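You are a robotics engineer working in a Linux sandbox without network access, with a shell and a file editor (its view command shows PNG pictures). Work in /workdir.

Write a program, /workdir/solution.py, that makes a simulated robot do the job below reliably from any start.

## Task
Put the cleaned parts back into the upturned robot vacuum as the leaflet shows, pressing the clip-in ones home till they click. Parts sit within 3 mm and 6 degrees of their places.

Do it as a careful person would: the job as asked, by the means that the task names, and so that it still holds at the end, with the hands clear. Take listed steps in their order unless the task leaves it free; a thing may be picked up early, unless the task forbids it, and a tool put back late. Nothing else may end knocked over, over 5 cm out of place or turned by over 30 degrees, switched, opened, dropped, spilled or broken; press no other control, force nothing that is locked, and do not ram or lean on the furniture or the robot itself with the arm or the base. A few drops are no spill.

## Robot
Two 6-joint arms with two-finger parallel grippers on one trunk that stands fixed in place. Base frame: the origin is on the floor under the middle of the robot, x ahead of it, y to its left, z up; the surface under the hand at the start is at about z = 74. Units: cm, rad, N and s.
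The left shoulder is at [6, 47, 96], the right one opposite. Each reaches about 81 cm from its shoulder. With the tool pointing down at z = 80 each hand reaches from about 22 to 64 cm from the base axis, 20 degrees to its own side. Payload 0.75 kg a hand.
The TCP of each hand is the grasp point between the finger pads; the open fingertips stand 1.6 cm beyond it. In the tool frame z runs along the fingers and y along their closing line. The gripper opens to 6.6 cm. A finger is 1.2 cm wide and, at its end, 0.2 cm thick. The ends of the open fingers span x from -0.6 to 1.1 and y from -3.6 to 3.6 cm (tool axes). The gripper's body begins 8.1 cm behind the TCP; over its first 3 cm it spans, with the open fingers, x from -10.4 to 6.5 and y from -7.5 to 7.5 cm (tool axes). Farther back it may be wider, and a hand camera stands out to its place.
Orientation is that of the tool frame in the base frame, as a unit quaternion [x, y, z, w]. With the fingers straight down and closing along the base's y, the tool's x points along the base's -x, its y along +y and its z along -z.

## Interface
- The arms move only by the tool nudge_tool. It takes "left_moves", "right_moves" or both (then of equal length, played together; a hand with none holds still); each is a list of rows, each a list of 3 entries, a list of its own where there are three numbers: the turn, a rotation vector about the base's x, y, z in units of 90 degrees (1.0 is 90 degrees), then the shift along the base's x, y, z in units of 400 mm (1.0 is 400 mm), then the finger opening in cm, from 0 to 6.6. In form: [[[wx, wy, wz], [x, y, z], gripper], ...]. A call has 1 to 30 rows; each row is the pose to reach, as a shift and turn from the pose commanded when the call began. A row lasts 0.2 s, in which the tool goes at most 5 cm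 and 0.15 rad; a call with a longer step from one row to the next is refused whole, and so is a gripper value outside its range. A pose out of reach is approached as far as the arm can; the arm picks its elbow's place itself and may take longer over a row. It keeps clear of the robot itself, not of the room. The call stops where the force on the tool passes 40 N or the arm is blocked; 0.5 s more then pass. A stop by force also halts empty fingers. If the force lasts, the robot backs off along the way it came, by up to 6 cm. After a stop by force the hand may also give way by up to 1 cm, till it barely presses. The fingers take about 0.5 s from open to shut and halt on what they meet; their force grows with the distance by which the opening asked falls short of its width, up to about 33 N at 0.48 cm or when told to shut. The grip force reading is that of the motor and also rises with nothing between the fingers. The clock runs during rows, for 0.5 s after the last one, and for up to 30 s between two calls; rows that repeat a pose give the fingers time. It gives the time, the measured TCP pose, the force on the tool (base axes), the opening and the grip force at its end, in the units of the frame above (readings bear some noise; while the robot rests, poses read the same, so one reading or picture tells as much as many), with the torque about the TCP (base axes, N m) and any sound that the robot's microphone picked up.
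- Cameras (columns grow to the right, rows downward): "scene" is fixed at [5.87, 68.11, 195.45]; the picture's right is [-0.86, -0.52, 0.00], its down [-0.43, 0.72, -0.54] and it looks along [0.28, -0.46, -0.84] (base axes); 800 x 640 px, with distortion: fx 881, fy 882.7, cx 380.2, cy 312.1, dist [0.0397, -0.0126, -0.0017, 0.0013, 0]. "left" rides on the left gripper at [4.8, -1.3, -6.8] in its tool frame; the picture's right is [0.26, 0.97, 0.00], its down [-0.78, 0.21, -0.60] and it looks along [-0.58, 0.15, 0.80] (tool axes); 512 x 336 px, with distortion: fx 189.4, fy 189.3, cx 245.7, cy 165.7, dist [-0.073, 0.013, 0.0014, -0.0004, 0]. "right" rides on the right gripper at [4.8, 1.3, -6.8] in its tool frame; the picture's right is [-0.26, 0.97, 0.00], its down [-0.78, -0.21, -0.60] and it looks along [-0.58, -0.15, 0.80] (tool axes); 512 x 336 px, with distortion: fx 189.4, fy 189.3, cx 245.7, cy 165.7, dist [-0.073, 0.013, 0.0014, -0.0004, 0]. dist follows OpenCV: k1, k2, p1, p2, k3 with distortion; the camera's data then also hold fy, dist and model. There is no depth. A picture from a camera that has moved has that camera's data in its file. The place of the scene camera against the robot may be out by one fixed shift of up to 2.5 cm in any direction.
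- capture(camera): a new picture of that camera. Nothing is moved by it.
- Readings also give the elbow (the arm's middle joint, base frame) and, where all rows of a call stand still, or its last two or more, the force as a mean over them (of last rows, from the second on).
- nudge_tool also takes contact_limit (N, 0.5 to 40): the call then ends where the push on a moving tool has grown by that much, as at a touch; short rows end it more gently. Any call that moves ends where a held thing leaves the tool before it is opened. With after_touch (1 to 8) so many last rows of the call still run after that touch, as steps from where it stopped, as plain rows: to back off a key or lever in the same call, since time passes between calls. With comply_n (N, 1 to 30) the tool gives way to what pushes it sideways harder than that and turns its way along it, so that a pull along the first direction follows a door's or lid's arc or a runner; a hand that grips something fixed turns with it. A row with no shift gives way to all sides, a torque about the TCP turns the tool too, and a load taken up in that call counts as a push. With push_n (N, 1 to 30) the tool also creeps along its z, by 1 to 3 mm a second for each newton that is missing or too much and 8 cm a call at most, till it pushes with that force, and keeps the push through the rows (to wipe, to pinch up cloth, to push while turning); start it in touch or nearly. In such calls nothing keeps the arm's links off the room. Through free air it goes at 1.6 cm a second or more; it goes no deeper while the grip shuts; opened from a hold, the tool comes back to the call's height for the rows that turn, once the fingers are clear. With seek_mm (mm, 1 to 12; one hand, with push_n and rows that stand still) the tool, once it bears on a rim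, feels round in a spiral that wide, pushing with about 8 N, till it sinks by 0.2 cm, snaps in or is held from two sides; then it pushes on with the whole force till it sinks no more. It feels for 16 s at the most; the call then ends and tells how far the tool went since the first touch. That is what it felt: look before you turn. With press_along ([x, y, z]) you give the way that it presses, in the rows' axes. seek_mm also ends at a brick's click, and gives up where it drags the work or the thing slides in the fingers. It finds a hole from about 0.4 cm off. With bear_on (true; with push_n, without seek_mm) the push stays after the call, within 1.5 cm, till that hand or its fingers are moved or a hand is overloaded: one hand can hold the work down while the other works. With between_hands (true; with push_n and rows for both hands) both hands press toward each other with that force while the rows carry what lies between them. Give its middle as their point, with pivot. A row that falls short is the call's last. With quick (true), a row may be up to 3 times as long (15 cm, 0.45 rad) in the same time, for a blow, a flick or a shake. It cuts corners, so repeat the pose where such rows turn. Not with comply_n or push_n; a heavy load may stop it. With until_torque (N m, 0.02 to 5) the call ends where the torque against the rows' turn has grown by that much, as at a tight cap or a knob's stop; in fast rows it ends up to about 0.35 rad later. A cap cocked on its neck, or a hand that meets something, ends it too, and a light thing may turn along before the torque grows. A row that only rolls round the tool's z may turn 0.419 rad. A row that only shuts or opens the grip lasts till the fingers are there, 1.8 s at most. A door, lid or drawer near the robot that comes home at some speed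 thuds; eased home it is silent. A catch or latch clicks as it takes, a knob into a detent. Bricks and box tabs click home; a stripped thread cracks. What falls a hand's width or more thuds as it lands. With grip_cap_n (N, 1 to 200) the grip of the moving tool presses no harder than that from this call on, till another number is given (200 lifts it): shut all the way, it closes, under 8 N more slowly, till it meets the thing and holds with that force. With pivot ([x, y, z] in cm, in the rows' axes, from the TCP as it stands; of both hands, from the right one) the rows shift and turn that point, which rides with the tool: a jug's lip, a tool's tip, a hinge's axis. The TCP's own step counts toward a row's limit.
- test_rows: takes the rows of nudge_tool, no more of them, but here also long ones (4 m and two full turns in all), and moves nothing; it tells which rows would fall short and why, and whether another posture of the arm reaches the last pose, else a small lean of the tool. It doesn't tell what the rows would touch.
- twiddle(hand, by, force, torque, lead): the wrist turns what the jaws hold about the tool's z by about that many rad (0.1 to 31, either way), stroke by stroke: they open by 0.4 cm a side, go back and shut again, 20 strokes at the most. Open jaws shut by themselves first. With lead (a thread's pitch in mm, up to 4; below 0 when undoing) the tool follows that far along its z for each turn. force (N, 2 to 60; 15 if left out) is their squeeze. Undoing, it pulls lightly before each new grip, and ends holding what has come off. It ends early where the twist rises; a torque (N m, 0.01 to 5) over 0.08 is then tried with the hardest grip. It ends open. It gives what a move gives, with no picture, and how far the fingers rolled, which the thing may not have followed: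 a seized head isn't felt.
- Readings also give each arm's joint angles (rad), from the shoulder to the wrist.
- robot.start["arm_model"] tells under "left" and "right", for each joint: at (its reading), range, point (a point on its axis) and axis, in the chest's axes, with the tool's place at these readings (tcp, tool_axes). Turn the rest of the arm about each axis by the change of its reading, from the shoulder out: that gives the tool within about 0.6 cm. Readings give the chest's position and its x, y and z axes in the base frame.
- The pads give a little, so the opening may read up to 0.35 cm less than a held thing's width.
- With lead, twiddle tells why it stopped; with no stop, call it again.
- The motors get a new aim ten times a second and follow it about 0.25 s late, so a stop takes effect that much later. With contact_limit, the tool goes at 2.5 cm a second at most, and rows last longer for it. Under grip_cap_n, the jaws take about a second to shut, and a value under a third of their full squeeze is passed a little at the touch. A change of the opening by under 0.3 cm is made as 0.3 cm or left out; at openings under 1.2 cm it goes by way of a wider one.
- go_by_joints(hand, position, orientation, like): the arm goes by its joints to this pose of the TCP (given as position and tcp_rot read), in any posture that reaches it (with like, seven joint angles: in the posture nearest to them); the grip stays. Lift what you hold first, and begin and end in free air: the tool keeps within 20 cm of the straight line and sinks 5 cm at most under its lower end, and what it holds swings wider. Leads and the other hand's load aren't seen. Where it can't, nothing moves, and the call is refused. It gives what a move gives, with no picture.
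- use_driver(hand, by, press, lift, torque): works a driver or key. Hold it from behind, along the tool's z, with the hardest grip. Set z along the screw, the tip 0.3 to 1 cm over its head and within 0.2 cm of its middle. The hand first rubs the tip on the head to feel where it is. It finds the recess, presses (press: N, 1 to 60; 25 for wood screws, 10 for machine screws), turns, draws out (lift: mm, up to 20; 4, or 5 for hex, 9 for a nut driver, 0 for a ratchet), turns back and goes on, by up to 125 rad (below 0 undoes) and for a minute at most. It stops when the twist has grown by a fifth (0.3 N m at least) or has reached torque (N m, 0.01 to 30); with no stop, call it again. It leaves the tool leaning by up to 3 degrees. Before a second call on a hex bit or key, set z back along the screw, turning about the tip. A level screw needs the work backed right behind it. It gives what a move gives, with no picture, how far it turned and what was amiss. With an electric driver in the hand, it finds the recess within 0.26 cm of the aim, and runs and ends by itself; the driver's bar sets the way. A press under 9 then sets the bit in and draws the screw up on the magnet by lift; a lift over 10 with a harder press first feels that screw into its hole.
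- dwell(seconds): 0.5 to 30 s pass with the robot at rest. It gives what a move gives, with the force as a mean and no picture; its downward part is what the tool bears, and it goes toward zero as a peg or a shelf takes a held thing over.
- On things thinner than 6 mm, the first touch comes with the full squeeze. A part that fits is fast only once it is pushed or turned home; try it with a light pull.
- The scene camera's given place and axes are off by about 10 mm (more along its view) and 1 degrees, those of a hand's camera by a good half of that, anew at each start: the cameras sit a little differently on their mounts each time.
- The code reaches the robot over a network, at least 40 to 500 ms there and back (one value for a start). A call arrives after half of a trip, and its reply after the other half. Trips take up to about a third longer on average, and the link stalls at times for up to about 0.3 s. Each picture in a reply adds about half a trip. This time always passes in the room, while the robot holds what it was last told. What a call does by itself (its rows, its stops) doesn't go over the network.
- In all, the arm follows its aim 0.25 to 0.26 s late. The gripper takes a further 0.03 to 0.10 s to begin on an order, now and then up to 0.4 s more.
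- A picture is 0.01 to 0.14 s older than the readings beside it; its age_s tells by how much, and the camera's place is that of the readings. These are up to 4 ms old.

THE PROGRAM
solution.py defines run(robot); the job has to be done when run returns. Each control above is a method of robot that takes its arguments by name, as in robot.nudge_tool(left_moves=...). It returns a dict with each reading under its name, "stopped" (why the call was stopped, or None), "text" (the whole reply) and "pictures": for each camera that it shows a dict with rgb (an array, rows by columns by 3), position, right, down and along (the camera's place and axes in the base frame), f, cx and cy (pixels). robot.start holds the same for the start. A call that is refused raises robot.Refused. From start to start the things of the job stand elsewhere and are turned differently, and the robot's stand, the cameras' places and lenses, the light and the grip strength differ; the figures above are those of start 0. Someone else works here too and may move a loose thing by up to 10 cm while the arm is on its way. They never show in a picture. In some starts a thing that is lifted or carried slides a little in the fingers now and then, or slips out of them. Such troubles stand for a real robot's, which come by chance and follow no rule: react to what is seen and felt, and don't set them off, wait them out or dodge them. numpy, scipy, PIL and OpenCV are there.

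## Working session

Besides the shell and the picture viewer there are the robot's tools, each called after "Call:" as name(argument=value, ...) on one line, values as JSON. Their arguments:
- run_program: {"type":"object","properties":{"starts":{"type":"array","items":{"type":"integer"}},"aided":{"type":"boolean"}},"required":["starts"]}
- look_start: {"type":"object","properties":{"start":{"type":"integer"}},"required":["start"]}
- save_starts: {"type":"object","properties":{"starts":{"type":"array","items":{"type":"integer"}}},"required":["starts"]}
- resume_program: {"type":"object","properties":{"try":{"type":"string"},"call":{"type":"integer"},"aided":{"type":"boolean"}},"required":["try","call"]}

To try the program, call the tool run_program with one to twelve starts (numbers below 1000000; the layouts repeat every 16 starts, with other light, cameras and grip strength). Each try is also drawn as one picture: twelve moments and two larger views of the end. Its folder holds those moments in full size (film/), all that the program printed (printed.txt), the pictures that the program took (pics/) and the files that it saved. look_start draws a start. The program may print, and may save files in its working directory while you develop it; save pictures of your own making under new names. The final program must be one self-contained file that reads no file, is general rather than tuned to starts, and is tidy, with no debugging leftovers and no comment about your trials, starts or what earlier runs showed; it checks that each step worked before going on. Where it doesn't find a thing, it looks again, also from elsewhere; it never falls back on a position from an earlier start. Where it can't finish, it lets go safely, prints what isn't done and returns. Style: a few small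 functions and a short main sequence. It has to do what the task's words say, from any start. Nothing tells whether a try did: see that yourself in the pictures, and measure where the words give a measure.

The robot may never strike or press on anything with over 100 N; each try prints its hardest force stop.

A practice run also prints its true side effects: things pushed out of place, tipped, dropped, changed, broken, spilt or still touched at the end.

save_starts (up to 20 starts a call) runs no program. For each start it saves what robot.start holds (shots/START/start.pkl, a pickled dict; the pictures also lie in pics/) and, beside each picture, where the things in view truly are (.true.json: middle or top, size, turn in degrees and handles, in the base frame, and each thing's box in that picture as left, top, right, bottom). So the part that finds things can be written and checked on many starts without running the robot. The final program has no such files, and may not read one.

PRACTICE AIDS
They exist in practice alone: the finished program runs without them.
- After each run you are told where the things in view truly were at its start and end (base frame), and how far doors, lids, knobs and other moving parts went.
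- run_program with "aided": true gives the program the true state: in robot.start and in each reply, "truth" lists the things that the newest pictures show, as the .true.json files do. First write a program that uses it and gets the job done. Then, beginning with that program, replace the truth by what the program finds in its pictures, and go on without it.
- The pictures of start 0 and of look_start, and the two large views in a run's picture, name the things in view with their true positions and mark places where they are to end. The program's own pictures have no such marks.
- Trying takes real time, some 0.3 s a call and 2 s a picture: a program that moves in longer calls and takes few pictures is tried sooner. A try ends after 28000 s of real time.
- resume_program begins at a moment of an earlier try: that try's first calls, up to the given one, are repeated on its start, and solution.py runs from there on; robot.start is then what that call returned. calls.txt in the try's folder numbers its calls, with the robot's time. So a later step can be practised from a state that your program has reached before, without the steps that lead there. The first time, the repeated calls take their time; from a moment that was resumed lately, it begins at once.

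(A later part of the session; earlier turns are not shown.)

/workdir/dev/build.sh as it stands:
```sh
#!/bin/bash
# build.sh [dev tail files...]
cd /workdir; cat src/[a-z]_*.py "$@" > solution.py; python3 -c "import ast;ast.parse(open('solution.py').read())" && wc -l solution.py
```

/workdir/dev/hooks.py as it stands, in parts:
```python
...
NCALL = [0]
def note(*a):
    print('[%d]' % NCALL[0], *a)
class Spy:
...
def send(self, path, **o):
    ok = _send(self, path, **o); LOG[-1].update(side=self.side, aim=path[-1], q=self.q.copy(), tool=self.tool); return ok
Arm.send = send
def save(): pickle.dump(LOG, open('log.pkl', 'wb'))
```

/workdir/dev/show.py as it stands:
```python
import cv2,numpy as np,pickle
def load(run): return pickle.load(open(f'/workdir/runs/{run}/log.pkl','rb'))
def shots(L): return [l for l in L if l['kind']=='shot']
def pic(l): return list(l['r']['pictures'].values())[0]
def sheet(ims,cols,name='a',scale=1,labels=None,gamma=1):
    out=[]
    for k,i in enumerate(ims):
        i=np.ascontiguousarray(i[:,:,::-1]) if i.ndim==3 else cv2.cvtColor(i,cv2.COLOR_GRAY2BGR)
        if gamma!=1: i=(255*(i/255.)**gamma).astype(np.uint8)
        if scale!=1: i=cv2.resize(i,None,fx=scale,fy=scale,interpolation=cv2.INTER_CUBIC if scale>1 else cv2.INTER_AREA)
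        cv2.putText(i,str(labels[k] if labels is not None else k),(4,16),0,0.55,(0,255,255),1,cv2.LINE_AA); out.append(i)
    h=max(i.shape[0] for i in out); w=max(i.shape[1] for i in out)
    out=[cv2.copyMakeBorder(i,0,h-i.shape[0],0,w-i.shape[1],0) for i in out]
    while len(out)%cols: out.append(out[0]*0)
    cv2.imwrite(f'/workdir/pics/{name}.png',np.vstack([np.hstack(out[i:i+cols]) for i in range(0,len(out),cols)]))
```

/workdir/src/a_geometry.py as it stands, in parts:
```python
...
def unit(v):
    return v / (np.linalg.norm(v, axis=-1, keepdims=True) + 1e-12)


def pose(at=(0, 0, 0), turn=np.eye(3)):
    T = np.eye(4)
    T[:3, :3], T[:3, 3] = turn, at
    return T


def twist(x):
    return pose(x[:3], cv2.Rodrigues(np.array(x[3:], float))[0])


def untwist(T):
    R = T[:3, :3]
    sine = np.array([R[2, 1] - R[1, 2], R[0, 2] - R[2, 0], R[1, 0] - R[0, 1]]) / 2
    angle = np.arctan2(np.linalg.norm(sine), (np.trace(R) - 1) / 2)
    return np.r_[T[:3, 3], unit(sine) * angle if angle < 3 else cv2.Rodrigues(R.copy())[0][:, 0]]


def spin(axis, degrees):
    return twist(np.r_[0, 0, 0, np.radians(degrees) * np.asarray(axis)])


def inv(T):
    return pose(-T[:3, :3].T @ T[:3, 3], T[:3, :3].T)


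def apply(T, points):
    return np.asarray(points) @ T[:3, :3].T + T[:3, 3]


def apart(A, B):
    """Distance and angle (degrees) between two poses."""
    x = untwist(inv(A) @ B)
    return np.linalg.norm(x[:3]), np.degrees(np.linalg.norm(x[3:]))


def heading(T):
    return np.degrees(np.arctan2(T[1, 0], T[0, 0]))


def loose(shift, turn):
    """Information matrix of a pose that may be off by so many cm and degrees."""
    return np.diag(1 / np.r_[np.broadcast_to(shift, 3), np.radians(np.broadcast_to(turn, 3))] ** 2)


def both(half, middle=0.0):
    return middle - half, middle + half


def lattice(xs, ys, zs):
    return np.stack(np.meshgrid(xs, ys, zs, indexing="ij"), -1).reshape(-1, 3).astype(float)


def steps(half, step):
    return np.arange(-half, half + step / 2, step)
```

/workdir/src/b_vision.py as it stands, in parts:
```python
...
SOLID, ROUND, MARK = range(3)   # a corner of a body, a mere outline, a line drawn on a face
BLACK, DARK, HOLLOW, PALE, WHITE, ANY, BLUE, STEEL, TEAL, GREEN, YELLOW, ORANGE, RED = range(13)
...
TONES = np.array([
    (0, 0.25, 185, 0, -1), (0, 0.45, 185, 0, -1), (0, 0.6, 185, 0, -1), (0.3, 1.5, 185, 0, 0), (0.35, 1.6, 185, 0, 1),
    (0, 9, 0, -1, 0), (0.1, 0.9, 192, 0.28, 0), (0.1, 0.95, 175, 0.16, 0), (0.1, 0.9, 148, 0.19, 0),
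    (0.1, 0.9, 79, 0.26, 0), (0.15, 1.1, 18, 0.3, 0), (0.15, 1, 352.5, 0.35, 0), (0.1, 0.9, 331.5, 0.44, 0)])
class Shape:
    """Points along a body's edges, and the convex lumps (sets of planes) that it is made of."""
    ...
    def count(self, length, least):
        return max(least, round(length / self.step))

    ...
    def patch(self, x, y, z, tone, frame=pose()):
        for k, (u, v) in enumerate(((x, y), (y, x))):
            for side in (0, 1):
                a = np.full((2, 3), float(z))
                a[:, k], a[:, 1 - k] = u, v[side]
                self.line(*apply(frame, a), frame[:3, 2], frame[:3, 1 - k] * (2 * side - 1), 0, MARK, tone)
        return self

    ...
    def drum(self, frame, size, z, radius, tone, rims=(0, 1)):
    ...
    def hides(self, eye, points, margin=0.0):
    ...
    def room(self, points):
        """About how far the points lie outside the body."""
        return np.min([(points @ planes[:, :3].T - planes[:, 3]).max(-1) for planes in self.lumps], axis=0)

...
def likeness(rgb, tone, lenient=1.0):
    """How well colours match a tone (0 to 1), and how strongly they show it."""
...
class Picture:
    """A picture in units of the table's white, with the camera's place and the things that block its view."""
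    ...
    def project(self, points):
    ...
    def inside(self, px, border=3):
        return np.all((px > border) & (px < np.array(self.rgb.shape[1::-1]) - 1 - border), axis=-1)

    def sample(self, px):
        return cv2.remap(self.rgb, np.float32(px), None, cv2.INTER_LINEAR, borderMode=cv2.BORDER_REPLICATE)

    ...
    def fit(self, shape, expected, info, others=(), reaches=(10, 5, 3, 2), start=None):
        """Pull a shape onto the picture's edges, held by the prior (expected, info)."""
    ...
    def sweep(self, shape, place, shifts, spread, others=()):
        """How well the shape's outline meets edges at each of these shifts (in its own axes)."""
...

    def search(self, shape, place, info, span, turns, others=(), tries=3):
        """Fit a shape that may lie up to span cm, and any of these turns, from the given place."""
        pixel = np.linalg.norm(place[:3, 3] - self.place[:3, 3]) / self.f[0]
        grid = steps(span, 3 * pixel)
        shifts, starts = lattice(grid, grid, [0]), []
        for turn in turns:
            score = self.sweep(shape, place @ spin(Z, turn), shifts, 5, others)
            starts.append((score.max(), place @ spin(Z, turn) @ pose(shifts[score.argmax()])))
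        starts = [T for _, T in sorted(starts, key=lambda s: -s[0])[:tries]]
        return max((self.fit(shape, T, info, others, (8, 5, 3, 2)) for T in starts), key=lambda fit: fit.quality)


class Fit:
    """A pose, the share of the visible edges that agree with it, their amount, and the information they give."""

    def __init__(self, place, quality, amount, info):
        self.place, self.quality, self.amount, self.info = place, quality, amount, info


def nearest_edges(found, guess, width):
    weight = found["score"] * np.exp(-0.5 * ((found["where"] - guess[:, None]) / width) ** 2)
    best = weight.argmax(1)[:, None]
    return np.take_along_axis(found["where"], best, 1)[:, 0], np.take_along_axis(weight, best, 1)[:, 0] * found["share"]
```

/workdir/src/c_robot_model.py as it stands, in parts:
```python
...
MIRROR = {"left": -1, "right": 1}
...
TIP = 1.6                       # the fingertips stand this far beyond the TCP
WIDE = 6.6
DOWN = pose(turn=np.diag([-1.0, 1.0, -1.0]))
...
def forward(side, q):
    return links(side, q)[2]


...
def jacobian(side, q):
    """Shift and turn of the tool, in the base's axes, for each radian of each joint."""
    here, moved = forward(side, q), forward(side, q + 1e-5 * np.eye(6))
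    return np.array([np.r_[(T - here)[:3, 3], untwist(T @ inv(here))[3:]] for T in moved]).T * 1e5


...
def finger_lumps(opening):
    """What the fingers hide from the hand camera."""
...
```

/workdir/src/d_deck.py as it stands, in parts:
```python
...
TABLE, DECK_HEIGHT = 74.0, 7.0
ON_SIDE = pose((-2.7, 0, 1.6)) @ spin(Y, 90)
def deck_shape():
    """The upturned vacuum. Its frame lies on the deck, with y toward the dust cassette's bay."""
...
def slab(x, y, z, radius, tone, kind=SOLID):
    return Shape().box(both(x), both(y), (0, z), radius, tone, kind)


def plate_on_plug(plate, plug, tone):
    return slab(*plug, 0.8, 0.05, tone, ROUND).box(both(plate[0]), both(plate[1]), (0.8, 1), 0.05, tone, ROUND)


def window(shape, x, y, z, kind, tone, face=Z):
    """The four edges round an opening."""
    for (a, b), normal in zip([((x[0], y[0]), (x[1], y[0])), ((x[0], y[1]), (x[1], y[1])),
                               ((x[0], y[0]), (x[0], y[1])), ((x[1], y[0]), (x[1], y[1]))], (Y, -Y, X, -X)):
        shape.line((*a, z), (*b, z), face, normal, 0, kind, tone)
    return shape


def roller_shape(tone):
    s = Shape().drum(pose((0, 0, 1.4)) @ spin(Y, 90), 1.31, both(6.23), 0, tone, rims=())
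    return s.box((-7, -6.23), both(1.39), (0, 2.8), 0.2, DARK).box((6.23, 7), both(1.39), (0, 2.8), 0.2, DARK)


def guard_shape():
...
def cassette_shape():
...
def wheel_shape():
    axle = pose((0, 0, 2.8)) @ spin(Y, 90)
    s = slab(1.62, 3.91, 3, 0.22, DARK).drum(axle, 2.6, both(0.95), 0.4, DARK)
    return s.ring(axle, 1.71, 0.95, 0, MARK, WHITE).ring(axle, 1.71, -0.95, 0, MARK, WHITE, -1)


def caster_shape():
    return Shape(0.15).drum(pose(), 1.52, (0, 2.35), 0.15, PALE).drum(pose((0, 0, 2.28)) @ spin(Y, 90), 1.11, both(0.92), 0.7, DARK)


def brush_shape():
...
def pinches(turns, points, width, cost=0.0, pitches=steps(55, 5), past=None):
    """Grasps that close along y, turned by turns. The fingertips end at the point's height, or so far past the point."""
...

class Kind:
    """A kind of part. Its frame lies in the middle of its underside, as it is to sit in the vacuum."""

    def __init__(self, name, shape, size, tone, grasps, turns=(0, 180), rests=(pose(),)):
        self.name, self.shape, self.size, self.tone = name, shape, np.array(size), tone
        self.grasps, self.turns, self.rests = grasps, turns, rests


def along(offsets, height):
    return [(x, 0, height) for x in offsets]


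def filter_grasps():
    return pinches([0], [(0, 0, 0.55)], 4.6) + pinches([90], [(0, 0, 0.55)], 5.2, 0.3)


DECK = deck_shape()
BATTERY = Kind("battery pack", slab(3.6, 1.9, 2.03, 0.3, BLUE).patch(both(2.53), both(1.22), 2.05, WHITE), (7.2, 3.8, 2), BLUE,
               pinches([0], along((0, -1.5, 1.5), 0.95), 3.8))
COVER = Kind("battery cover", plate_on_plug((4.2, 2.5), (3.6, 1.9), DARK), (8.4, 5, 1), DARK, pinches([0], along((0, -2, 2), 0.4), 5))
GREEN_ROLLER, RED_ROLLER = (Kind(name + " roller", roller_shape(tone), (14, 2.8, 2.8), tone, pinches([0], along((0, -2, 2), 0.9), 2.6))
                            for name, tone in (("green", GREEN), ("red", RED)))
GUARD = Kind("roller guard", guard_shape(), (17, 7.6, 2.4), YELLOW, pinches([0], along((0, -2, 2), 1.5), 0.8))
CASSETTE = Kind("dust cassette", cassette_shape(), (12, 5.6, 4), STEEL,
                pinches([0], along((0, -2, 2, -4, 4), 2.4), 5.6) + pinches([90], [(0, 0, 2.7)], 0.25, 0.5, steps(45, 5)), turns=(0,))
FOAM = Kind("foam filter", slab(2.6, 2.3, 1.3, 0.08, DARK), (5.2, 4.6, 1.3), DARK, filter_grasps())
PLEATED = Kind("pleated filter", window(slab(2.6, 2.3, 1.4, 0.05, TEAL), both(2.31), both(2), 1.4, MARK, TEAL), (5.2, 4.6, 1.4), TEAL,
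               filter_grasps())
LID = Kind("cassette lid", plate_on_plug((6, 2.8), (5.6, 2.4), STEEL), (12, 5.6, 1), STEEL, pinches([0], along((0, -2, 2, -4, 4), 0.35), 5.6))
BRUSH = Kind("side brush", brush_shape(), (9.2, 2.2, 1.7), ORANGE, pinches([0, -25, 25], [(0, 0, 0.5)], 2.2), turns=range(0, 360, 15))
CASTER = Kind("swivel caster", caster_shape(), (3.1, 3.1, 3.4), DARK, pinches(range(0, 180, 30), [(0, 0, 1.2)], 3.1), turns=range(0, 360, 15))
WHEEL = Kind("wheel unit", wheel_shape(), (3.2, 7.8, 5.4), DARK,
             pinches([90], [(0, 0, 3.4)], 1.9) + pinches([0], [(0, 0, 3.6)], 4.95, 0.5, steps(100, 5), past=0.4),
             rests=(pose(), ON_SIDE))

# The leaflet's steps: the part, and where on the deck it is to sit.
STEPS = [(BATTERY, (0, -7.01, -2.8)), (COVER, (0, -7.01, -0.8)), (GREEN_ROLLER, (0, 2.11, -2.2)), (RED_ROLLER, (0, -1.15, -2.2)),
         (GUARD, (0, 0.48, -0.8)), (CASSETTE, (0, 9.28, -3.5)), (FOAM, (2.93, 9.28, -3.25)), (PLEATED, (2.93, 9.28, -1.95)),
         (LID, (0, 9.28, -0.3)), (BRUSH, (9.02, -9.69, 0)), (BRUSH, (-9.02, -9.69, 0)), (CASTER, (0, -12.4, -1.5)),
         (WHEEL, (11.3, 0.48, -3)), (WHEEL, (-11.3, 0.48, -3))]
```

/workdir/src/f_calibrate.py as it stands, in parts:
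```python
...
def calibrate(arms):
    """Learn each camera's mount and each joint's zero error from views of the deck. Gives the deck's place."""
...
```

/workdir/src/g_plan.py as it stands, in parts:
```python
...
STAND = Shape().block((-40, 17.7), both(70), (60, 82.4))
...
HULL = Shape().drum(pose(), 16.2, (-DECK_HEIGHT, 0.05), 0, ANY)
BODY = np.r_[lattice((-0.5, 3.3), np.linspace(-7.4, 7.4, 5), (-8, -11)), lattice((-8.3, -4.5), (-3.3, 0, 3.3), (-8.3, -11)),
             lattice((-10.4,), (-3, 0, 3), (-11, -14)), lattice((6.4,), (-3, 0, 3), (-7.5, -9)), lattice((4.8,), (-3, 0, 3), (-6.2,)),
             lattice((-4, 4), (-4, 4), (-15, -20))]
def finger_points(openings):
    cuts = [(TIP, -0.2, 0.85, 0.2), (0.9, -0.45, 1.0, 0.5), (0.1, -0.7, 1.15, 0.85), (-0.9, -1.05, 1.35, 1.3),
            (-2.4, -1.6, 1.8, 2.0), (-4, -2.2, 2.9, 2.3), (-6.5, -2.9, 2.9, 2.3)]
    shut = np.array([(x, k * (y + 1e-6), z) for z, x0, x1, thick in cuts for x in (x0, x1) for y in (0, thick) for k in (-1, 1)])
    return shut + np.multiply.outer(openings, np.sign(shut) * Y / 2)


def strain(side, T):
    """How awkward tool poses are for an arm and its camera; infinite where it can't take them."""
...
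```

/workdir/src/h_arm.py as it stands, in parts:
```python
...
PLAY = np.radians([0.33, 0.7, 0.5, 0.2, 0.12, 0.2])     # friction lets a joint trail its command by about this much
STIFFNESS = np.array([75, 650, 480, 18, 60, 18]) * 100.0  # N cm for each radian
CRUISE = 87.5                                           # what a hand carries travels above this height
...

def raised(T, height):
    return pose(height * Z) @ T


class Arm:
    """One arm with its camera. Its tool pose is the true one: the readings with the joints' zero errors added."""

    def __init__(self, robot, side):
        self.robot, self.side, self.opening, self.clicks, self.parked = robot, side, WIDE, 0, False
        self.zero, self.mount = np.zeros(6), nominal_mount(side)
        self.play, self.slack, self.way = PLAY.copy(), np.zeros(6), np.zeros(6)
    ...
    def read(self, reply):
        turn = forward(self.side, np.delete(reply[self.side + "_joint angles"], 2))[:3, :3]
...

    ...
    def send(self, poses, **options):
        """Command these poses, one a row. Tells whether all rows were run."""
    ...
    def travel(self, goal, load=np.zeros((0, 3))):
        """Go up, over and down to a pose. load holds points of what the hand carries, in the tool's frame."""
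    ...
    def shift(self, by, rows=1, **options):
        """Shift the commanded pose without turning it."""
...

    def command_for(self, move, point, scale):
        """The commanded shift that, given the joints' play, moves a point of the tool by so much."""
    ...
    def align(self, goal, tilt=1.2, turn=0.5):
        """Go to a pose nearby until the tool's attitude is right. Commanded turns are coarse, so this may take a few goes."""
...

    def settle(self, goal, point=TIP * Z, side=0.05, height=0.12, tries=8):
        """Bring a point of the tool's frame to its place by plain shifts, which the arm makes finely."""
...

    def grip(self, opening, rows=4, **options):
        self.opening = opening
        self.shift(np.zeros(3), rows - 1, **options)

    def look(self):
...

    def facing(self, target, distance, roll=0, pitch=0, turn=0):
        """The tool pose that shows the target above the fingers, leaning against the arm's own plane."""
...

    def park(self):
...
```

```bash
cd /workdir; python3 - <<'E'
p='/workdir/src/h_arm.py'; s=open(p).read()
s=s.replace("STIFFNESS = np.array([75, 650, 480, 18, 60, 18]) * 100.0  # N cm for each radian","STIFFNESS = np.array([43, 265, 227, 10, 50, 10]) * 100  # N cm for each radian")
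s=s.replace('''    def grip(self, opening''','''    def lower(self, goal, point=TIP * Z, give=0.6):
        """Lower a point of the tool to its place, or until something bears it. Tells how far above the place it is."""
        wound, begin = 0.0, apply(self.tool, point)[2]
        for _ in range(25):
            off = apply(goal, point) - apply(self.tool, point)
            if off[2] > -0.05 or wound > give:
                break
            step = max(off[2] - 0.03, -0.3 if begin - apply(self.tool, point)[2] < 0.7 else -0.5)
            move = np.r_[np.clip(off[:2], -0.15, 0.15), step]
            if not self.shift(self.command_for(move, point, np.array([0.05, 0.05, 0.1])) if wound < 0.15 else min(step, -0.2) * Z):
                break
            short = off[2] - (apply(goal, point) - apply(self.tool, point))[2] - (step if wound < 0.15 else min(step, -0.2))
            wound = max(0.0, wound + short - 0.03)
        above = (apply(self.tool, point) - apply(goal, point))[2]
        if wound > 0.25:
            self.shift(wound * Z)
        return above

    def lean(self, force):
        """Change the command by as much as makes the soft joints push with this much more force."""
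        J, begin = jacobian(self.side, self.q + self.zero), forward(self.side, self.aim)
        x = J @ (J[:3].T @ force / STIFFNESS)
        n = 2 + int(np.linalg.norm(x[:3]) / 0.5 + np.linalg.norm(x[3:]) / 0.05)
        shares = [*np.linspace(0, 1, n)[1:], 1]
        return self.send([pose((begin[:3, 3] + k * x[:3]), twist(k * x)[:3, :3] @ begin[:3, :3]) for k in shares])

    def grip(self, opening''')
open(p,'w').write(s)

p='/workdir/src/b_vision.py'; s=open(p).read()
a=s.index('    def search('); b=s.index('class Fit:')
s=s[:a]+'''    def search(self, shape, place, info, span, turns, others=(), tries=3):
        """Fit a shape that may lie up to span cm to the side of the given place, and be turned by any of these turns."""
        pixel = np.linalg.norm(place[:3, 3] - self.place[:3, 3]) / self.f[0]
        grid = steps(np.ceil(span / 3 / pixel) * 3 * pixel, 3 * pixel)
        shifts, starts = lattice(grid, grid, [0]), []
        for turn in turns:
            T = turned(place, turn)
            score = self.sweep(shape, T, shifts @ T[:3, :3], 5, others)
            starts.append((score.max(), pose(shifts[score.argmax()]) @ T))
        starts = [T for _, T in sorted(starts, key=lambda s: -s[0])[:tries]]
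        return max((self.fit(shape, T, info, others, (8, 5, 3, 2)) for T in starts), key=lambda fit: fit.quality)

    def shows(self, points, others=()):
        """Which of these points of the room are in the picture and not hidden, and their pixels."""
        local = apply(inv(self.place), points)
        px = self.project(local)
        seen = self.inside(px) & (local[:, 2] > 0.55 * np.linalg.norm(local, axis=1))
        for shape, place, margin in [*self.blocks, *others]:
            to = inv(place)
            seen[seen] = ~shape.hides(apply(to, self.place[:3, 3]), apply(to, points[seen]), margin)
        return seen, px


'''+s[b:]
open(p,'w').write(s)

p='/workdir/src/a_geometry.py'; s=open(p).read()
s=s.replace('''def apart(A, B):''','''def raised(T, height):
    return pose(height * Z) @ T


def turned(T, degrees):
    """The pose turned about the vertical through its own origin."""
    return pose(T[:3, 3], spin(Z, degrees)[:3, :3] @ T[:3, :3])


def apart(A, B):''')
s=s.replace('''def loose(shift, turn):
    """Information matrix of a pose that may be off by so many cm and degrees."""
    return np.diag(1 / np.r_[np.broadcast_to(shift, 3), np.radians(np.broadcast_to(turn, 3))] ** 2)
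''','''def loose(shift, turn, T=np.eye(4)):
    """Information matrix of a pose T that may be off by so many cm and degrees, along the axes that T is given in."""
    axes = np.kron(np.eye(2), T[:3, :3])
    return axes.T @ np.diag(1 / np.r_[np.broadcast_to(shift, 3), np.radians(np.broadcast_to(turn, 3))] ** 2) @ axes


def lying(T, shift=1.0, turn=8.0):
    """The information matrix for a thing that lies on a level surface of known height."""
    return loose((shift, shift, 0.15), (0.7, 0.7, turn), T)
''')
open(p,'w').write(s)
p='/workdir/src/h_arm.py'; s=open(p).read()
s=s.replace('''def raised(T, height):
    return pose(height * Z) @ T


''','')
open(p,'w').write(s)
E
cat > dev/exp4.py <<'E'
def survey_pictures(arm, targets, distance=30):
    pictures = []
    for target in targets:
        choices = [arm.facing((*target, TABLE), distance, 0, pitch) for pitch in (0, 10, 20, 30, 40)]
        choices = [T for T in choices if strain(arm.side, T) < 6 and STAND.room(apply(T, np.r_[BODY, finger_points(WIDE)])).min() > 2]
        if choices:
            arm.travel(choices[0]); pictures.append(arm.look())
    return pictures
def run(robot):
    robot=Spy(robot); arms=[Arm(robot,s) for s in('left','right')]; L,R=arms
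    try:
        deck=calibrate(arms); note('deck',deck[:3,3],heading(deck),[np.degrees(a.zero) for a in arms]); n0=NCALL[0]
        for a in arms:
            s=-MIRROR[a.side]
            T=[(deck[0,3]+x,deck[1,3]+s*y) for k,y in enumerate((52,36,21)) for x in (-15,2,19)[::1-2*(k%2)]]+[(deck[0,3]-19,deck[1,3]+s*5)]
            P=survey_pictures(a,T); note(a.side,len(P),'of',len(T)); a.park()
        pickle.dump((deck,n0),open('deck.pkl','wb'))
        rng=np.random.default_rng(int(deck[0,3]*100))
        for k in range(4):
            a=L if k<2 else R
            if k==2: L.park()
            while True:
                T=pose(apply(deck,[rng.uniform(-9,9),rng.uniform(-9,9),4]))@spin(Z,rng.choice([0,90,-90,180]))@spin(Y,rng.uniform(-40,40))@DOWN
                if strain(a.side,T)<5: break
            a.travel(raised(T,1.5)); n=NCALL[0]; a.align(raised(T,1.0)); out=['align n%d %s'%(NCALL[0]-n,np.degrees(untwist(T@inv(a.tool))[3:]))]
            for h in (0.6,0.2):
                n=NCALL[0]; e=a.settle(raised(T,h)); out.append('n%d %s'%(NCALL[0]-n,apply(a.tool,TIP*Z)-apply(raised(T,h),TIP*Z)))
            for h in (-0.1,-0.8):
                n=NCALL[0]; e=a.lower(raised(T,h)); out.append('low n%d %s'%(NCALL[0]-n,apply(a.tool,TIP*Z)-apply(raised(T,h),TIP*Z)))
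            note(a.side,*out,np.degrees(untwist(T@inv(a.tool))[3:]),np.degrees(a.play))
    finally: save()
E
python3 - <<'E'
p='/workdir/dev/hooks.py'; s=open(p).read()
s=s.replace("LOG[-1].update(side=self.side, aim=path[-1], q=self.q.copy(), tool=self.tool)","LOG[-1].update(side=self.side, q=self.q.copy(), tool=self.tool, slack=self.slack.copy())")
open(p,'w').write(s)
E
dev/build.sh dev/hooks.py dev/exp4.py
```

```text
1038 solution.py
```

Call:
run_program(starts=[1,3], aided=true)

```text
start 1: the program ran to its end; ended at 278 s after 162 calls; force stops 0; side effects: none; picture: runs/010_start1/film.png
truly, at the start (base frame, cm): robot vacuum middle [46.2, -8.4, 77.9], turned -89.0 degrees; battery pack middle [41.3, 14.5, 75.0], turned -124.0 degrees; brush roller middle [28.1, -36.5, 75.4], turned 105.0 degrees; brush roller middle [34.8, -33.7, 75.4], turned -86.0 degrees; foam filter middle [35.3, -52.6, 74.6], turned 18.0 degrees; pleated filter middle [47.0, -52.6, 74.7], turned -41.0 degrees; battery cover middle [32.7, 38.8, 74.5], turned 10.0 degrees; drive wheel unit middle [42.0, 25.1, 75.6], turned -141.0 degrees; drive wheel unit middle [47.6, 38.8, 75.6], turned -31.0 degrees; swivel caster middle [32.8, 27.9, 75.7], turned -37.0 degrees; side brush middle [56.2, 17.3, 74.8], turned 81.0 degrees; side brush middle [56.1, 36.4, 74.8], turned 50.0 degrees; roller guard middle [43.9, -35.9, 75.2], turned -101.0 degrees; dust cassette middle [62.6, -32.1, 76.0], turned -157.0 degrees; cassette lid middle [57.5, -51.2, 74.5], turned 109.0 degrees; leaflet middle [74.0, 22.0, 87.3], turned -90.0 degrees
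truly, at the end (base frame, cm): robot vacuum middle [46.2, -8.4, 77.9], turned -89.0 degrees; battery pack middle [41.3, 14.5, 75.0], turned -124.0 degrees; brush roller middle [28.1, -36.5, 75.4], turned 105.0 degrees; brush roller middle [34.8, -33.7, 75.4], turned -86.0 degrees; foam filter middle [35.3, -52.6, 74.6], turned 18.0 degrees; pleated filter middle [47.0, -52.6, 74.7], turned -41.0 degrees; battery cover middle [32.7, 38.8, 74.5], turned 10.0 degrees; drive wheel unit middle [42.0, 25.1, 75.6], turned -141.0 degrees; swivel caster middle [32.8, 27.9, 75.7], turned -37.0 degrees; side brush middle [56.2, 17.3, 74.8], turned 81.0 degrees; side brush middle [56.1, 36.4, 74.8], turned 50.0 degrees; roller guard middle [43.9, -35.9, 75.2], turned -101.0 degrees; dust cassette middle [62.6, -32.1, 76.0], turned -157.0 degrees; cassette lid middle [57.5, -51.2, 74.5], turned 109.0 degrees; leaflet middle [74.0, 22.0, 87.3], turned -90.0 degrees
[52] deck [46.29 -8.39 81.04] -89.15638888006173 [array([ 0.08, -0.01, -0.04, -0.2 , -0.38,  0.92]), array([-1.04, -0.12, -0.25,  2.62,  0.61,  1.45])]
[72] left 10 of 10
[94] right 10 of 10
[108] left align n1 [-0.33 -0.16 -0.07] n5 [0.01 0.02 0.05] n2 [ 0.05 -0.04  0.04] low n1 [-0.    0.06 -0.  ] low n2 [-0.02  0.05 -0.18] [ 0.91  0.75 -0.39] [0.33 0.7  0.33 0.2  0.06 0.2 ]
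[129] left align n1 [-0.52 -0.37 -0.37] n6 [-0.05 -0.04 -0.02] n8 [0.   0.07 0.04] low n1 [ 0.02  0.11 -0.05] low n2 [ 0.02  0.14 -0.13] [ 0.41  0.57 -0.41] [0.29 0.35 0.51 0.11 0.11 0.22]
[144] right align n1 [-0.2  -0.1  -0.21] n3 [0.   0.02 0.01] n3 [-0.04 -0.03 -0.08] low n1 [-0.03 -0.03 -0.06] low n3 [-0.02 -0.04 -0.07] [-1.38  1.36  0.33] [0.33 0.7  0.37 0.15 0.12 0.24]
[162] right align n1 [ 0.3  -0.19 -0.31] n8 [-0.01 -0.05 -0.09] n1 [0.01 0.05 0.01] low n1 [-0.02  0.03  0.03] low n5 [0.08 0.1  0.21] [-0.31  0.68 -0.09] [0.33 0.65 0.25 0.15 0.08 0.23]

start 3: the program ran to its end; ended at 263 s after 159 calls; force stops 0; side effects: none; picture: runs/010_start3/film.png
truly, at the start (base frame, cm): robot vacuum middle [40.8, -12.5, 77.9], turned -90.0 degrees; battery pack middle [29.5, 9.7, 75.0], turned -57.0 degrees; brush roller middle [23.2, -37.3, 75.4], turned 95.0 degrees; brush roller middle [29.6, -42.2, 75.4], turned -91.0 degrees; foam filter middle [23.6, -49.1, 74.6], turned 78.0 degrees; pleated filter middle [26.7, -60.6, 74.7], turned -123.0 degrees; battery cover middle [39.5, 38.1, 74.5], turned 119.0 degrees; drive wheel unit middle [40.3, 13.3, 75.6], turned 126.0 degrees; drive wheel unit middle [26.3, 22.4, 75.6], turned -131.0 degrees; swivel caster middle [22.0, 7.4, 75.7], turned -42.0 degrees; side brush middle [51.4, 9.1, 74.8], turned -61.0 degrees; side brush middle [53.4, 26.9, 74.8], turned 80.0 degrees; roller guard middle [42.7, -43.7, 75.2], turned -98.0 degrees; dust cassette middle [57.3, -43.4, 76.0], turned 150.0 degrees; cassette lid middle [46.4, -60.3, 74.5], turned -31.0 degrees; leaflet middle [69.8, 17.1, 87.3], turned -89.0 degrees
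truly, at the end (base frame, cm): robot vacuum middle [40.8, -12.5, 77.9], turned -90.0 degrees; battery pack middle [29.5, 9.7, 75.0], turned -57.0 degrees; brush roller middle [23.2, -37.3, 75.4], turned 95.0 degrees; brush roller middle [29.6, -42.2, 75.4], turned -91.0 degrees; foam filter middle [23.6, -49.1, 74.6], turned 78.0 degrees; pleated filter middle [26.7, -60.6, 74.7], turned -123.0 degrees; battery cover middle [39.5, 38.1, 74.5], turned 119.0 degrees; drive wheel unit middle [40.3, 13.3, 75.6], turned 126.0 degrees; swivel caster middle [22.0, 7.4, 75.7], turned -42.0 degrees; side brush middle [51.4, 9.1, 74.8], turned -61.0 degrees; roller guard middle [42.7, -43.7, 75.2], turned -98.0 degrees; dust cassette middle [57.3, -43.4, 76.0], turned 150.0 degrees; cassette lid middle [46.4, -60.3, 74.5], turned -31.0 degrees; leaflet middle [69.8, 17.1, 87.3], turned -89.0 degrees
[52] deck [ 41.22 -12.73  81.03] -89.74184989439237 [array([-0.47,  0.01, -0.3 ,  1.66, -0.94,  0.87]), array([-0.27,  0.12, -0.23, -0.26, -0.37, -0.09])]
[72] left 10 of 10
[94] right 10 of 10
[123] left align n1 [0.29 0.88 0.26] n7 [-0.01  0.01 -0.04] n8 [0.06 0.04 0.11] low n5 [-0.06  0.01 -0.15] low n5 [ 0.02 -0.15 -0.15] [ 1.11  1.59 -0.61] [0.33 0.74 0.32 0.2  0.07 0.13]
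[133] left align n1 [ 0.15 -0.25 -0.31] n1 [-0.02 -0.   -0.02] n3 [-0.    0.01 -0.04] low n1 [ 0.    0.01 -0.01] low n2 [ 0.02  0.01 -0.04] [ 1.13  0.67 -0.52] [0.32 0.73 0.32 0.1  0.07 0.22]
[148] right align n2 [-0.07  0.16 -0.49] n2 [ 0.01 -0.02  0.  ] n2 [ 0.01 -0.01 -0.05] low n2 [ 0.    0.03 -0.01] low n3 [-0.07 -0.03 -0.16] [-0.77  1.09 -1.04] [0.28 0.67 0.25 0.2  0.06 0.2 ]
[159] right align n1 [0.24 0.01 0.16] n2 [-0.04  0.   -0.07] n1 [-0.03  0.01  0.09] low n2 [ 0.    0.1  -0.03] low n3 [-0.02  0.02 -0.01] [ 0.66 -0.42  0.16] [0.23 0.67 0.34 0.2  0.06 0.2 ]
```

```bash
cd /workdir; cat > src/i_find.py <<'E'


# ---------------------------------------------------------------- finding the parts

CELL = 0.3


class Part:
    """A part and where it lies; None while that is not known."""

    def __init__(self, kind):
        self.kind, self.place, self.seated = kind, None, False

    @property
    def middle(self):
        return apply(self.place, self.kind.size * Z / 2)


class Bench:
    """What is known of the table: the vacuum, the parts, and spots that were seen bare."""

    def __init__(self, arms, deck):
        self.arms, self.deck, self.bare = {arm.side: arm for arm in arms}, deck, np.zeros((0, 3))
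        self.parts = [Part(kind) for kind, *_ in STEPS]

    def use(self, side):
        """Hand over to this arm, with the other one out of its way."""
        for arm in self.arms.values():
            if arm.side != side:
                arm.park()
        return self.arms[side]

    def obstacles(self, *but):
        return [(HULL, self.deck)] + [(part.kind.shape, part.place) for part in self.parts if part.place is not None and part not in but]

    def hiders(self, picture, *but):
        near = [thing for thing in self.obstacles(*but)[1:] if np.linalg.norm(thing[1][:3, 3] - picture.place[:3, 3]) < 50]
        return [(CASING, self.deck, 0.0)] + [(shape, place, 0.0) for shape, place in near]


def top_view(pictures, grid, height, hiders):
    """Each picture's colours on a level grid, and how much they count."""
    points = grid.reshape(-1, 3) + height * Z
    for picture in pictures:
        steep = unit(picture.place[:3, 3] - points)[:, 2]
        seen, px = np.zeros(len(points), bool), np.zeros((len(points), 2))
        seen[steep > 0.6], px[steep > 0.6] = picture.shows(points[steep > 0.6], hiders)
        yield picture.sample(px.reshape(*grid.shape[:2], 2)), (seen * steep ** 6).reshape(grid.shape[:2])


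def tone_map(views, tone):
    total = sum(weight for _, weight in views)
    return np.float32(sum(likeness(rgb, TONES[tone], 1.3)[0] * weight for rgb, weight in views) / (total + 1e-6))


def footprint(size, turn):
    """A template that asks for a rectangle's tone within it and against that tone around it."""
    line = steps(np.ceil((np.hypot(*size) / 2 + 1.5) / CELL) * CELL, CELL)
    out = (np.abs(apply(spin(Z, -turn), lattice(line, line, [0]))[:, :2]) - np.array(size) / 2).max(1).reshape(len(line), -1)
    inner, ring = out < 0, (out > 0.5) & (out < 1.4)
    return np.float32(inner / inner.sum() - ring / ring.sum())


def candidates(kind, rest, tones, grid, count):
    """Places where the map of the kind's tone looks most like its footprint."""
    size = np.abs(rest[:2, :3]) @ kind.size if kind.blob is None else kind.blob
    turns = np.arange(0, 180, 12)
    scores = np.array([cv2.filter2D(tones, -1, footprint(size, turn), borderType=cv2.BORDER_REPLICATE) for turn in turns])
    best = scores.max(0)
    for _ in range(count):
        at = np.unravel_index(best.argmax(), best.shape)
        if best[at] < 0.08:
            return
        yield pose(grid[at]) @ spin(Z, turns[scores[:, at[0], at[1]].argmax()]) @ rest
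        best[np.linalg.norm(grid - grid[at], axis=-1) < max(size) / 2 + 1] = 0


def good_views(kind, place, pictures, hiders):
    """The pictures that show most of a part, the best first."""
    points = apply(place, lattice(*[np.linspace(-0.5, 0.5, 3)] * 2, (0.5, 1)) * kind.size)
    shares = [picture.shows(points, hiders)[0].mean() for picture in pictures]
    worth = [share ** 2 * unit(p.place[:3, 3] - place[:3, 3])[2] / np.linalg.norm(p.place[:3, 3] - place[:3, 3])
             for p, share in zip(pictures, shares)]
    return [pictures[k] for k in np.argsort(worth)[::-1] if shares[k] > 0.6 and worth[k] > 0.4 * max(worth)][:3]


def examine(kind, place, pictures, hiders, span=0.6, turns=(0,)):
    """Fit a part in the picture that shows it best, and judge that fit by the others too. None if none shows it."""
    views = good_views(kind, place, pictures, hiders)
    if not views:
        return None
    fit = views[0].search(kind.shape, place, lying(place), span, turns, hiders)
    fits = [fit] + [picture.fit(kind.shape, fit.place, lying(fit.place, 0.25, 2), hiders, (4, 3, 2)) for picture in views[1:]]
    fit.quality = sum(f.quality * f.amount for f in fits) / (sum(f.amount for f in fits) + 1e-6) / kind.usual
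    return fit


def overlap(kind, place, other):
    points = apply(inv(other.place) @ place, lattice(*[(-0.3, 0, 0.3)] * 2, [0.5]) * kind.size)
    return np.any(np.all(np.abs(points - other.kind.size * Z / 2) < other.kind.size / 2 + [0, 0, 1], axis=1))


def take_stock(bench, pictures):
    """Bring the loose parts' places up to date, and look for those whose place isn't known."""
    casing = [(CASING, bench.deck, 0.0)]
    for part in bench.parts:
        if part.place is not None and not part.seated:
            fit = examine(part.kind, part.place, pictures, bench.hiders(pictures[0], part))
            if fit is not None:
                part.place = fit.place if fit.quality > 0.55 else None
    kinds = {part.kind.name: part.kind for part in bench.parts if part.place is None}.values()
    eyes = np.array([picture.place[:2, 3] for picture in pictures])
    xs, ys = (np.arange(low - 24, high + 30, CELL) for low, high in zip(eyes.min(0), eyes.max(0)))
    grid, found, views = lattice(xs, ys, [TABLE]).reshape(len(xs), len(ys), 3), [], {}
    for kind, rest in [(kind, rest) for kind in kinds for rest in kind.rests]:
        height = round(np.abs(rest[2, :3]) @ kind.size - 0.3)
        if height not in views:
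            views[height] = list(top_view(pictures, grid, height, casing))
        for place in candidates(kind, rest, tone_map(views[height], kind.tone), grid, 8 if kind.tone == DARK else 4):
            fit = examine(kind, place, pictures, casing, 1.2, kind.doubt(rest))
            if fit is not None and fit.quality > 0.55:
                found.append((fit, kind))
    for fit, kind in sorted(found, key=lambda pair: -pair[0].quality):
        wanted = [part for part in bench.parts if part.kind is kind and part.place is None]
        if wanted and not any(overlap(kind, fit.place, other) for other in bench.parts if other.place is not None):
            wanted[0].place = fit.place
    return grid, found
E
python3 - <<'E'
p='/workdir/src/d_deck.py'; s=open(p).read()
a=s.index('class Kind:'); b=s.index('def along(')
s=s[:a]+'''class Kind:
    """A kind of part. Its frame lies in the middle of its underside, as it is to sit in the vacuum.

    usual is the share of its edges that a picture shows as a rule, and blob the patch of it that has its tone."""

    def __init__(self, name, shape, size, tone, usual, grasps, turns=(0, 180), rests=(pose(),), blob=None):
        self.name, self.shape, self.size, self.tone, self.usual = name, shape, np.array(size), tone, usual
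        self.grasps, self.turns, self.rests, self.blob = grasps, turns, rests, blob

    def doubt(self, rest):
        """The turns that a part may have against its footprint."""
        if self.blob is not None:
            return range(0, 180, 12)
        sides = np.abs(rest[:2, :3]) @ self.size
        return [a + b for a in (-8, 0, 8) for b in range(0, 180 if rest[2, 2] > 0.5 else 360, 90 if np.ptp(sides) < 2.5 else 180)]


'''+s[b:]
a=s.index('DECK = deck_shape()'); b=s.index('# The leaflet')
s=s[:a]+'''DECK = deck_shape()
CASING = Shape().drum(pose(), 15.5, (-DECK_HEIGHT, -0.03), 0, ANY)
BATTERY = Kind("battery pack", slab(3.6, 1.9, 2.03, 0.3, BLUE).patch(both(2.53), both(1.22), 2.05, WHITE), (7.2, 3.8, 2), BLUE, 0.8,
               pinches([0], along((0, -1.5, 1.5), 0.95), 3.8))
COVER = Kind("battery cover", plate_on_plug((4.2, 2.5), (3.6, 1.9), DARK), (8.4, 5, 1), DARK, 0.85,
             pinches([0], along((0, -2, 2), 0.45), 5))
GREEN_ROLLER, RED_ROLLER = (Kind(name + " roller", roller_shape(tone), (14, 2.8, 2.8), tone, 0.7,
                                 pinches([0], along((0, -2, 2), 0.9), 2.6)) for name, tone in (("green", GREEN), ("red", RED)))
GUARD = Kind("roller guard", guard_shape(), (17, 7.6, 2.4), YELLOW, 0.7, pinches([0], along((0, -2, 2), 1.5), 0.8))
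CASSETTE = Kind("dust cassette", cassette_shape(), (12, 5.6, 4), STEEL, 0.6,
                pinches([0], along((0, -2, 2, -4, 4), 2.4), 5.6) + pinches([90], [(0, 0, 2.7)], 0.25, 0.5, steps(45, 5)), turns=(0,))
FOAM = Kind("foam filter", slab(2.6, 2.3, 1.3, 0.08, DARK), (5.2, 4.6, 1.3), DARK, 0.85, filter_grasps())
PLEATED = Kind("pleated filter", window(slab(2.6, 2.3, 1.4, 0.05, TEAL), both(2.31), both(2), 1.4, MARK, TEAL), (5.2, 4.6, 1.4), TEAL, 0.65,
               filter_grasps())
LID = Kind("cassette lid", plate_on_plug((6, 2.8), (5.6, 2.4), STEEL), (12, 5.6, 1), STEEL, 0.75,
           pinches([0], along((0, -2, 2, -4, 4), 0.45), 5.6))
BRUSH = Kind("side brush", brush_shape(), (9.2, 2.2, 1.7), ORANGE, 0.75, pinches([0, -25, 25], [(0, 0, 0.5)], 2.2), blob=(2.2, 2.2))
CASTER = Kind("swivel caster", caster_shape(), (3.1, 3.1, 3.4), DARK, 0.6, pinches(range(0, 180, 30), [(0, 0, 1.2)], 3.1), blob=(2, 2))
WHEEL = Kind("wheel unit", wheel_shape(), (3.2, 7.8, 5.4), DARK, 0.8,
             pinches([90], [(0, 0, 3.4)], 1.9) + pinches([0], [(0, 0, 3.6)], 4.95, 0.5, steps(100, 5), past=0.4),
             rests=(pose(), ON_SIDE))

'''+s[b:]
open(p,'w').write(s)
E
cat >> dev/lib.py <<'E'
KN={'battery pack':BATTERY,'battery cover':COVER,'roller guard':GUARD,'dust cassette':CASSETTE,'foam filter':FOAM,'pleated filter':PLEATED,'cassette lid':LID,'side brush':BRUSH,'swivel caster':CASTER,'drive wheel unit':WHEEL}
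def logpic(l):
    d=dict(l['r']['pic']); d['rgb']=cv2.imdecode(np.frombuffer(d['png'],np.uint8),1)
    p=Picture(d,l['white'],l['place']); p.blocks=[(finger_lumps(l['w']),l['tool'],0.1)]; p.n=l['n']; p.raw=d['rgb']; p.tool=l['tool']; p.truth=l['r'].get('truth',[]); return p
def logpics(run,a=0,b=10**9): return [logpic(l) for l in load(run) if l['call']=='capture' and 'place' in l and a<=l['n']<=b]
class FakeArm:
    def __init__(s,side): s.side=side
E
cat > dev/det.py <<'E'
from lib import *
for run in sys.argv[1:]:
    deck,n0=pickle.load(open(f'../runs/{run}/deck.pkl','rb')); P=logpics(run,n0+1)[:20]
    T={}
    for p in P:
        for t in p.truth: T[t['name'],*t['centre']]=t
    B=Bench([FakeArm('left'),FakeArm('right')],deck); t0=time.time(); grid,found=take_stock(B,P); print(run,'%.0fs'%(time.time()-t0))
    out=[]
    for part in B.parts:
        if part.place is None: out.append(part.kind.name+' MISSING'); continue
        c=[t for t in T.values() if KN.get(t['name'],GREEN_ROLLER if 'roller' in t['name'] else None).__class__ is Kind and (KN.get(t['name']) is part.kind or (t['name']=='brush roller' and part.kind in(GREEN_ROLLER,RED_ROLLER)))]
        t=min(c,key=lambda t:np.linalg.norm(part.middle-t['centre'])); q=[f.quality for f,k in found if f.place is part.place][0]
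        yaw=heading(part.place@(inv(ON_SIDE) if abs(part.place[2,2])<.5 else pose()))
        out.append('%s q%.2f d%.1f a%.0f'%(part.kind.name.split()[1][:4],q,np.linalg.norm(part.middle-t['centre']),(yaw-t['yaw']+90)%180-90))
    print(' | '.join(out))
    print('   unused:',[(k.name.split()[1],round(float(f.quality),2),f.place[:2,3].round().tolist()) for f,k in found if not any(p.place is f.place for p in B.parts) and not any(p.kind is k and p.place is not None and np.linalg.norm(p.place[:2,3]-f.place[:2,3])<1 for p in B.parts)])
    V=list(top_view(P,grid,1,[])); img=sum(r*w[...,None] for r,w in V)/(sum(w for _,w in V)[...,None]+1e-6)
    sheet([(255*np.clip(img*0.8,0,1)**0.7).astype(np.uint8)[::-1,::-1]],1,'a',2.4)
E
cd dev; python3 det.py 010_start1 010_start3
```

```text
010_start1 8s
pack q1.09 d0.1 a-0 | cove q1.12 d0.1 a-0 | roll q1.11 d0.1 a-0 | roll q1.21 d0.1 a-0 | guar q1.18 d0.1 a-0 | cass q0.77 d0.3 a-2 | filt q1.01 d0.2 a-1 | filt q1.00 d0.1 a-1 | lid q0.97 d0.2 a-0 | brus q1.06 d0.1 a-0 | brus q1.03 d0.3 a-1 | cast q0.78 d0.2 a-71 | unit q0.65 d1.5 a0 | unit q0.59 d2.6 a-1
   unused: [('cover', 0.58, [47.0, 39.0]), ('cover', 0.74, [37.0, -52.0]), ('cassette', 0.55, [68.0, -31.0]), ('filter', 0.62, [34.0, 39.0]), ('filter', 0.66, [31.0, 39.0]), ('lid', 0.71, [65.0, -32.0]), ('caster', 0.67, [67.0, 7.0]), ('caster', 0.61, [54.0, -20.0]), ('caster', 0.62, [48.0, 42.0]), ('unit', 0.58, [48.0, 39.0])]
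010_start3 8s
pack q1.08 d0.6 a-0 | cove q1.13 d0.6 a-0 | roll q1.19 d0.3 a-0 | roll q1.20 d0.3 a0 | guar q1.08 d0.4 a-1 | cass q0.65 d0.9 a0 | filt q1.03 d0.4 a-0 | filt q0.88 d0.2 a0 | lid q1.01 d0.7 a0 | brus q1.08 d0.6 a-0 | brus q1.03 d0.6 a-0 | cast q0.98 d0.5 a17 | unit q1.03 d0.5 a-1 | unit q0.66 d1.8 a0
   unused: [('cover', 0.59, [24.0, -48.0]), ('filter', 0.61, [39.0, 40.0]), ('filter', 0.67, [41.0, 37.0]), ('caster', 0.58, [64.0, 1.0]), ('caster', 0.58, [30.0, 21.0]), ('unit', 0.59, [27.0, 22.0])]
```

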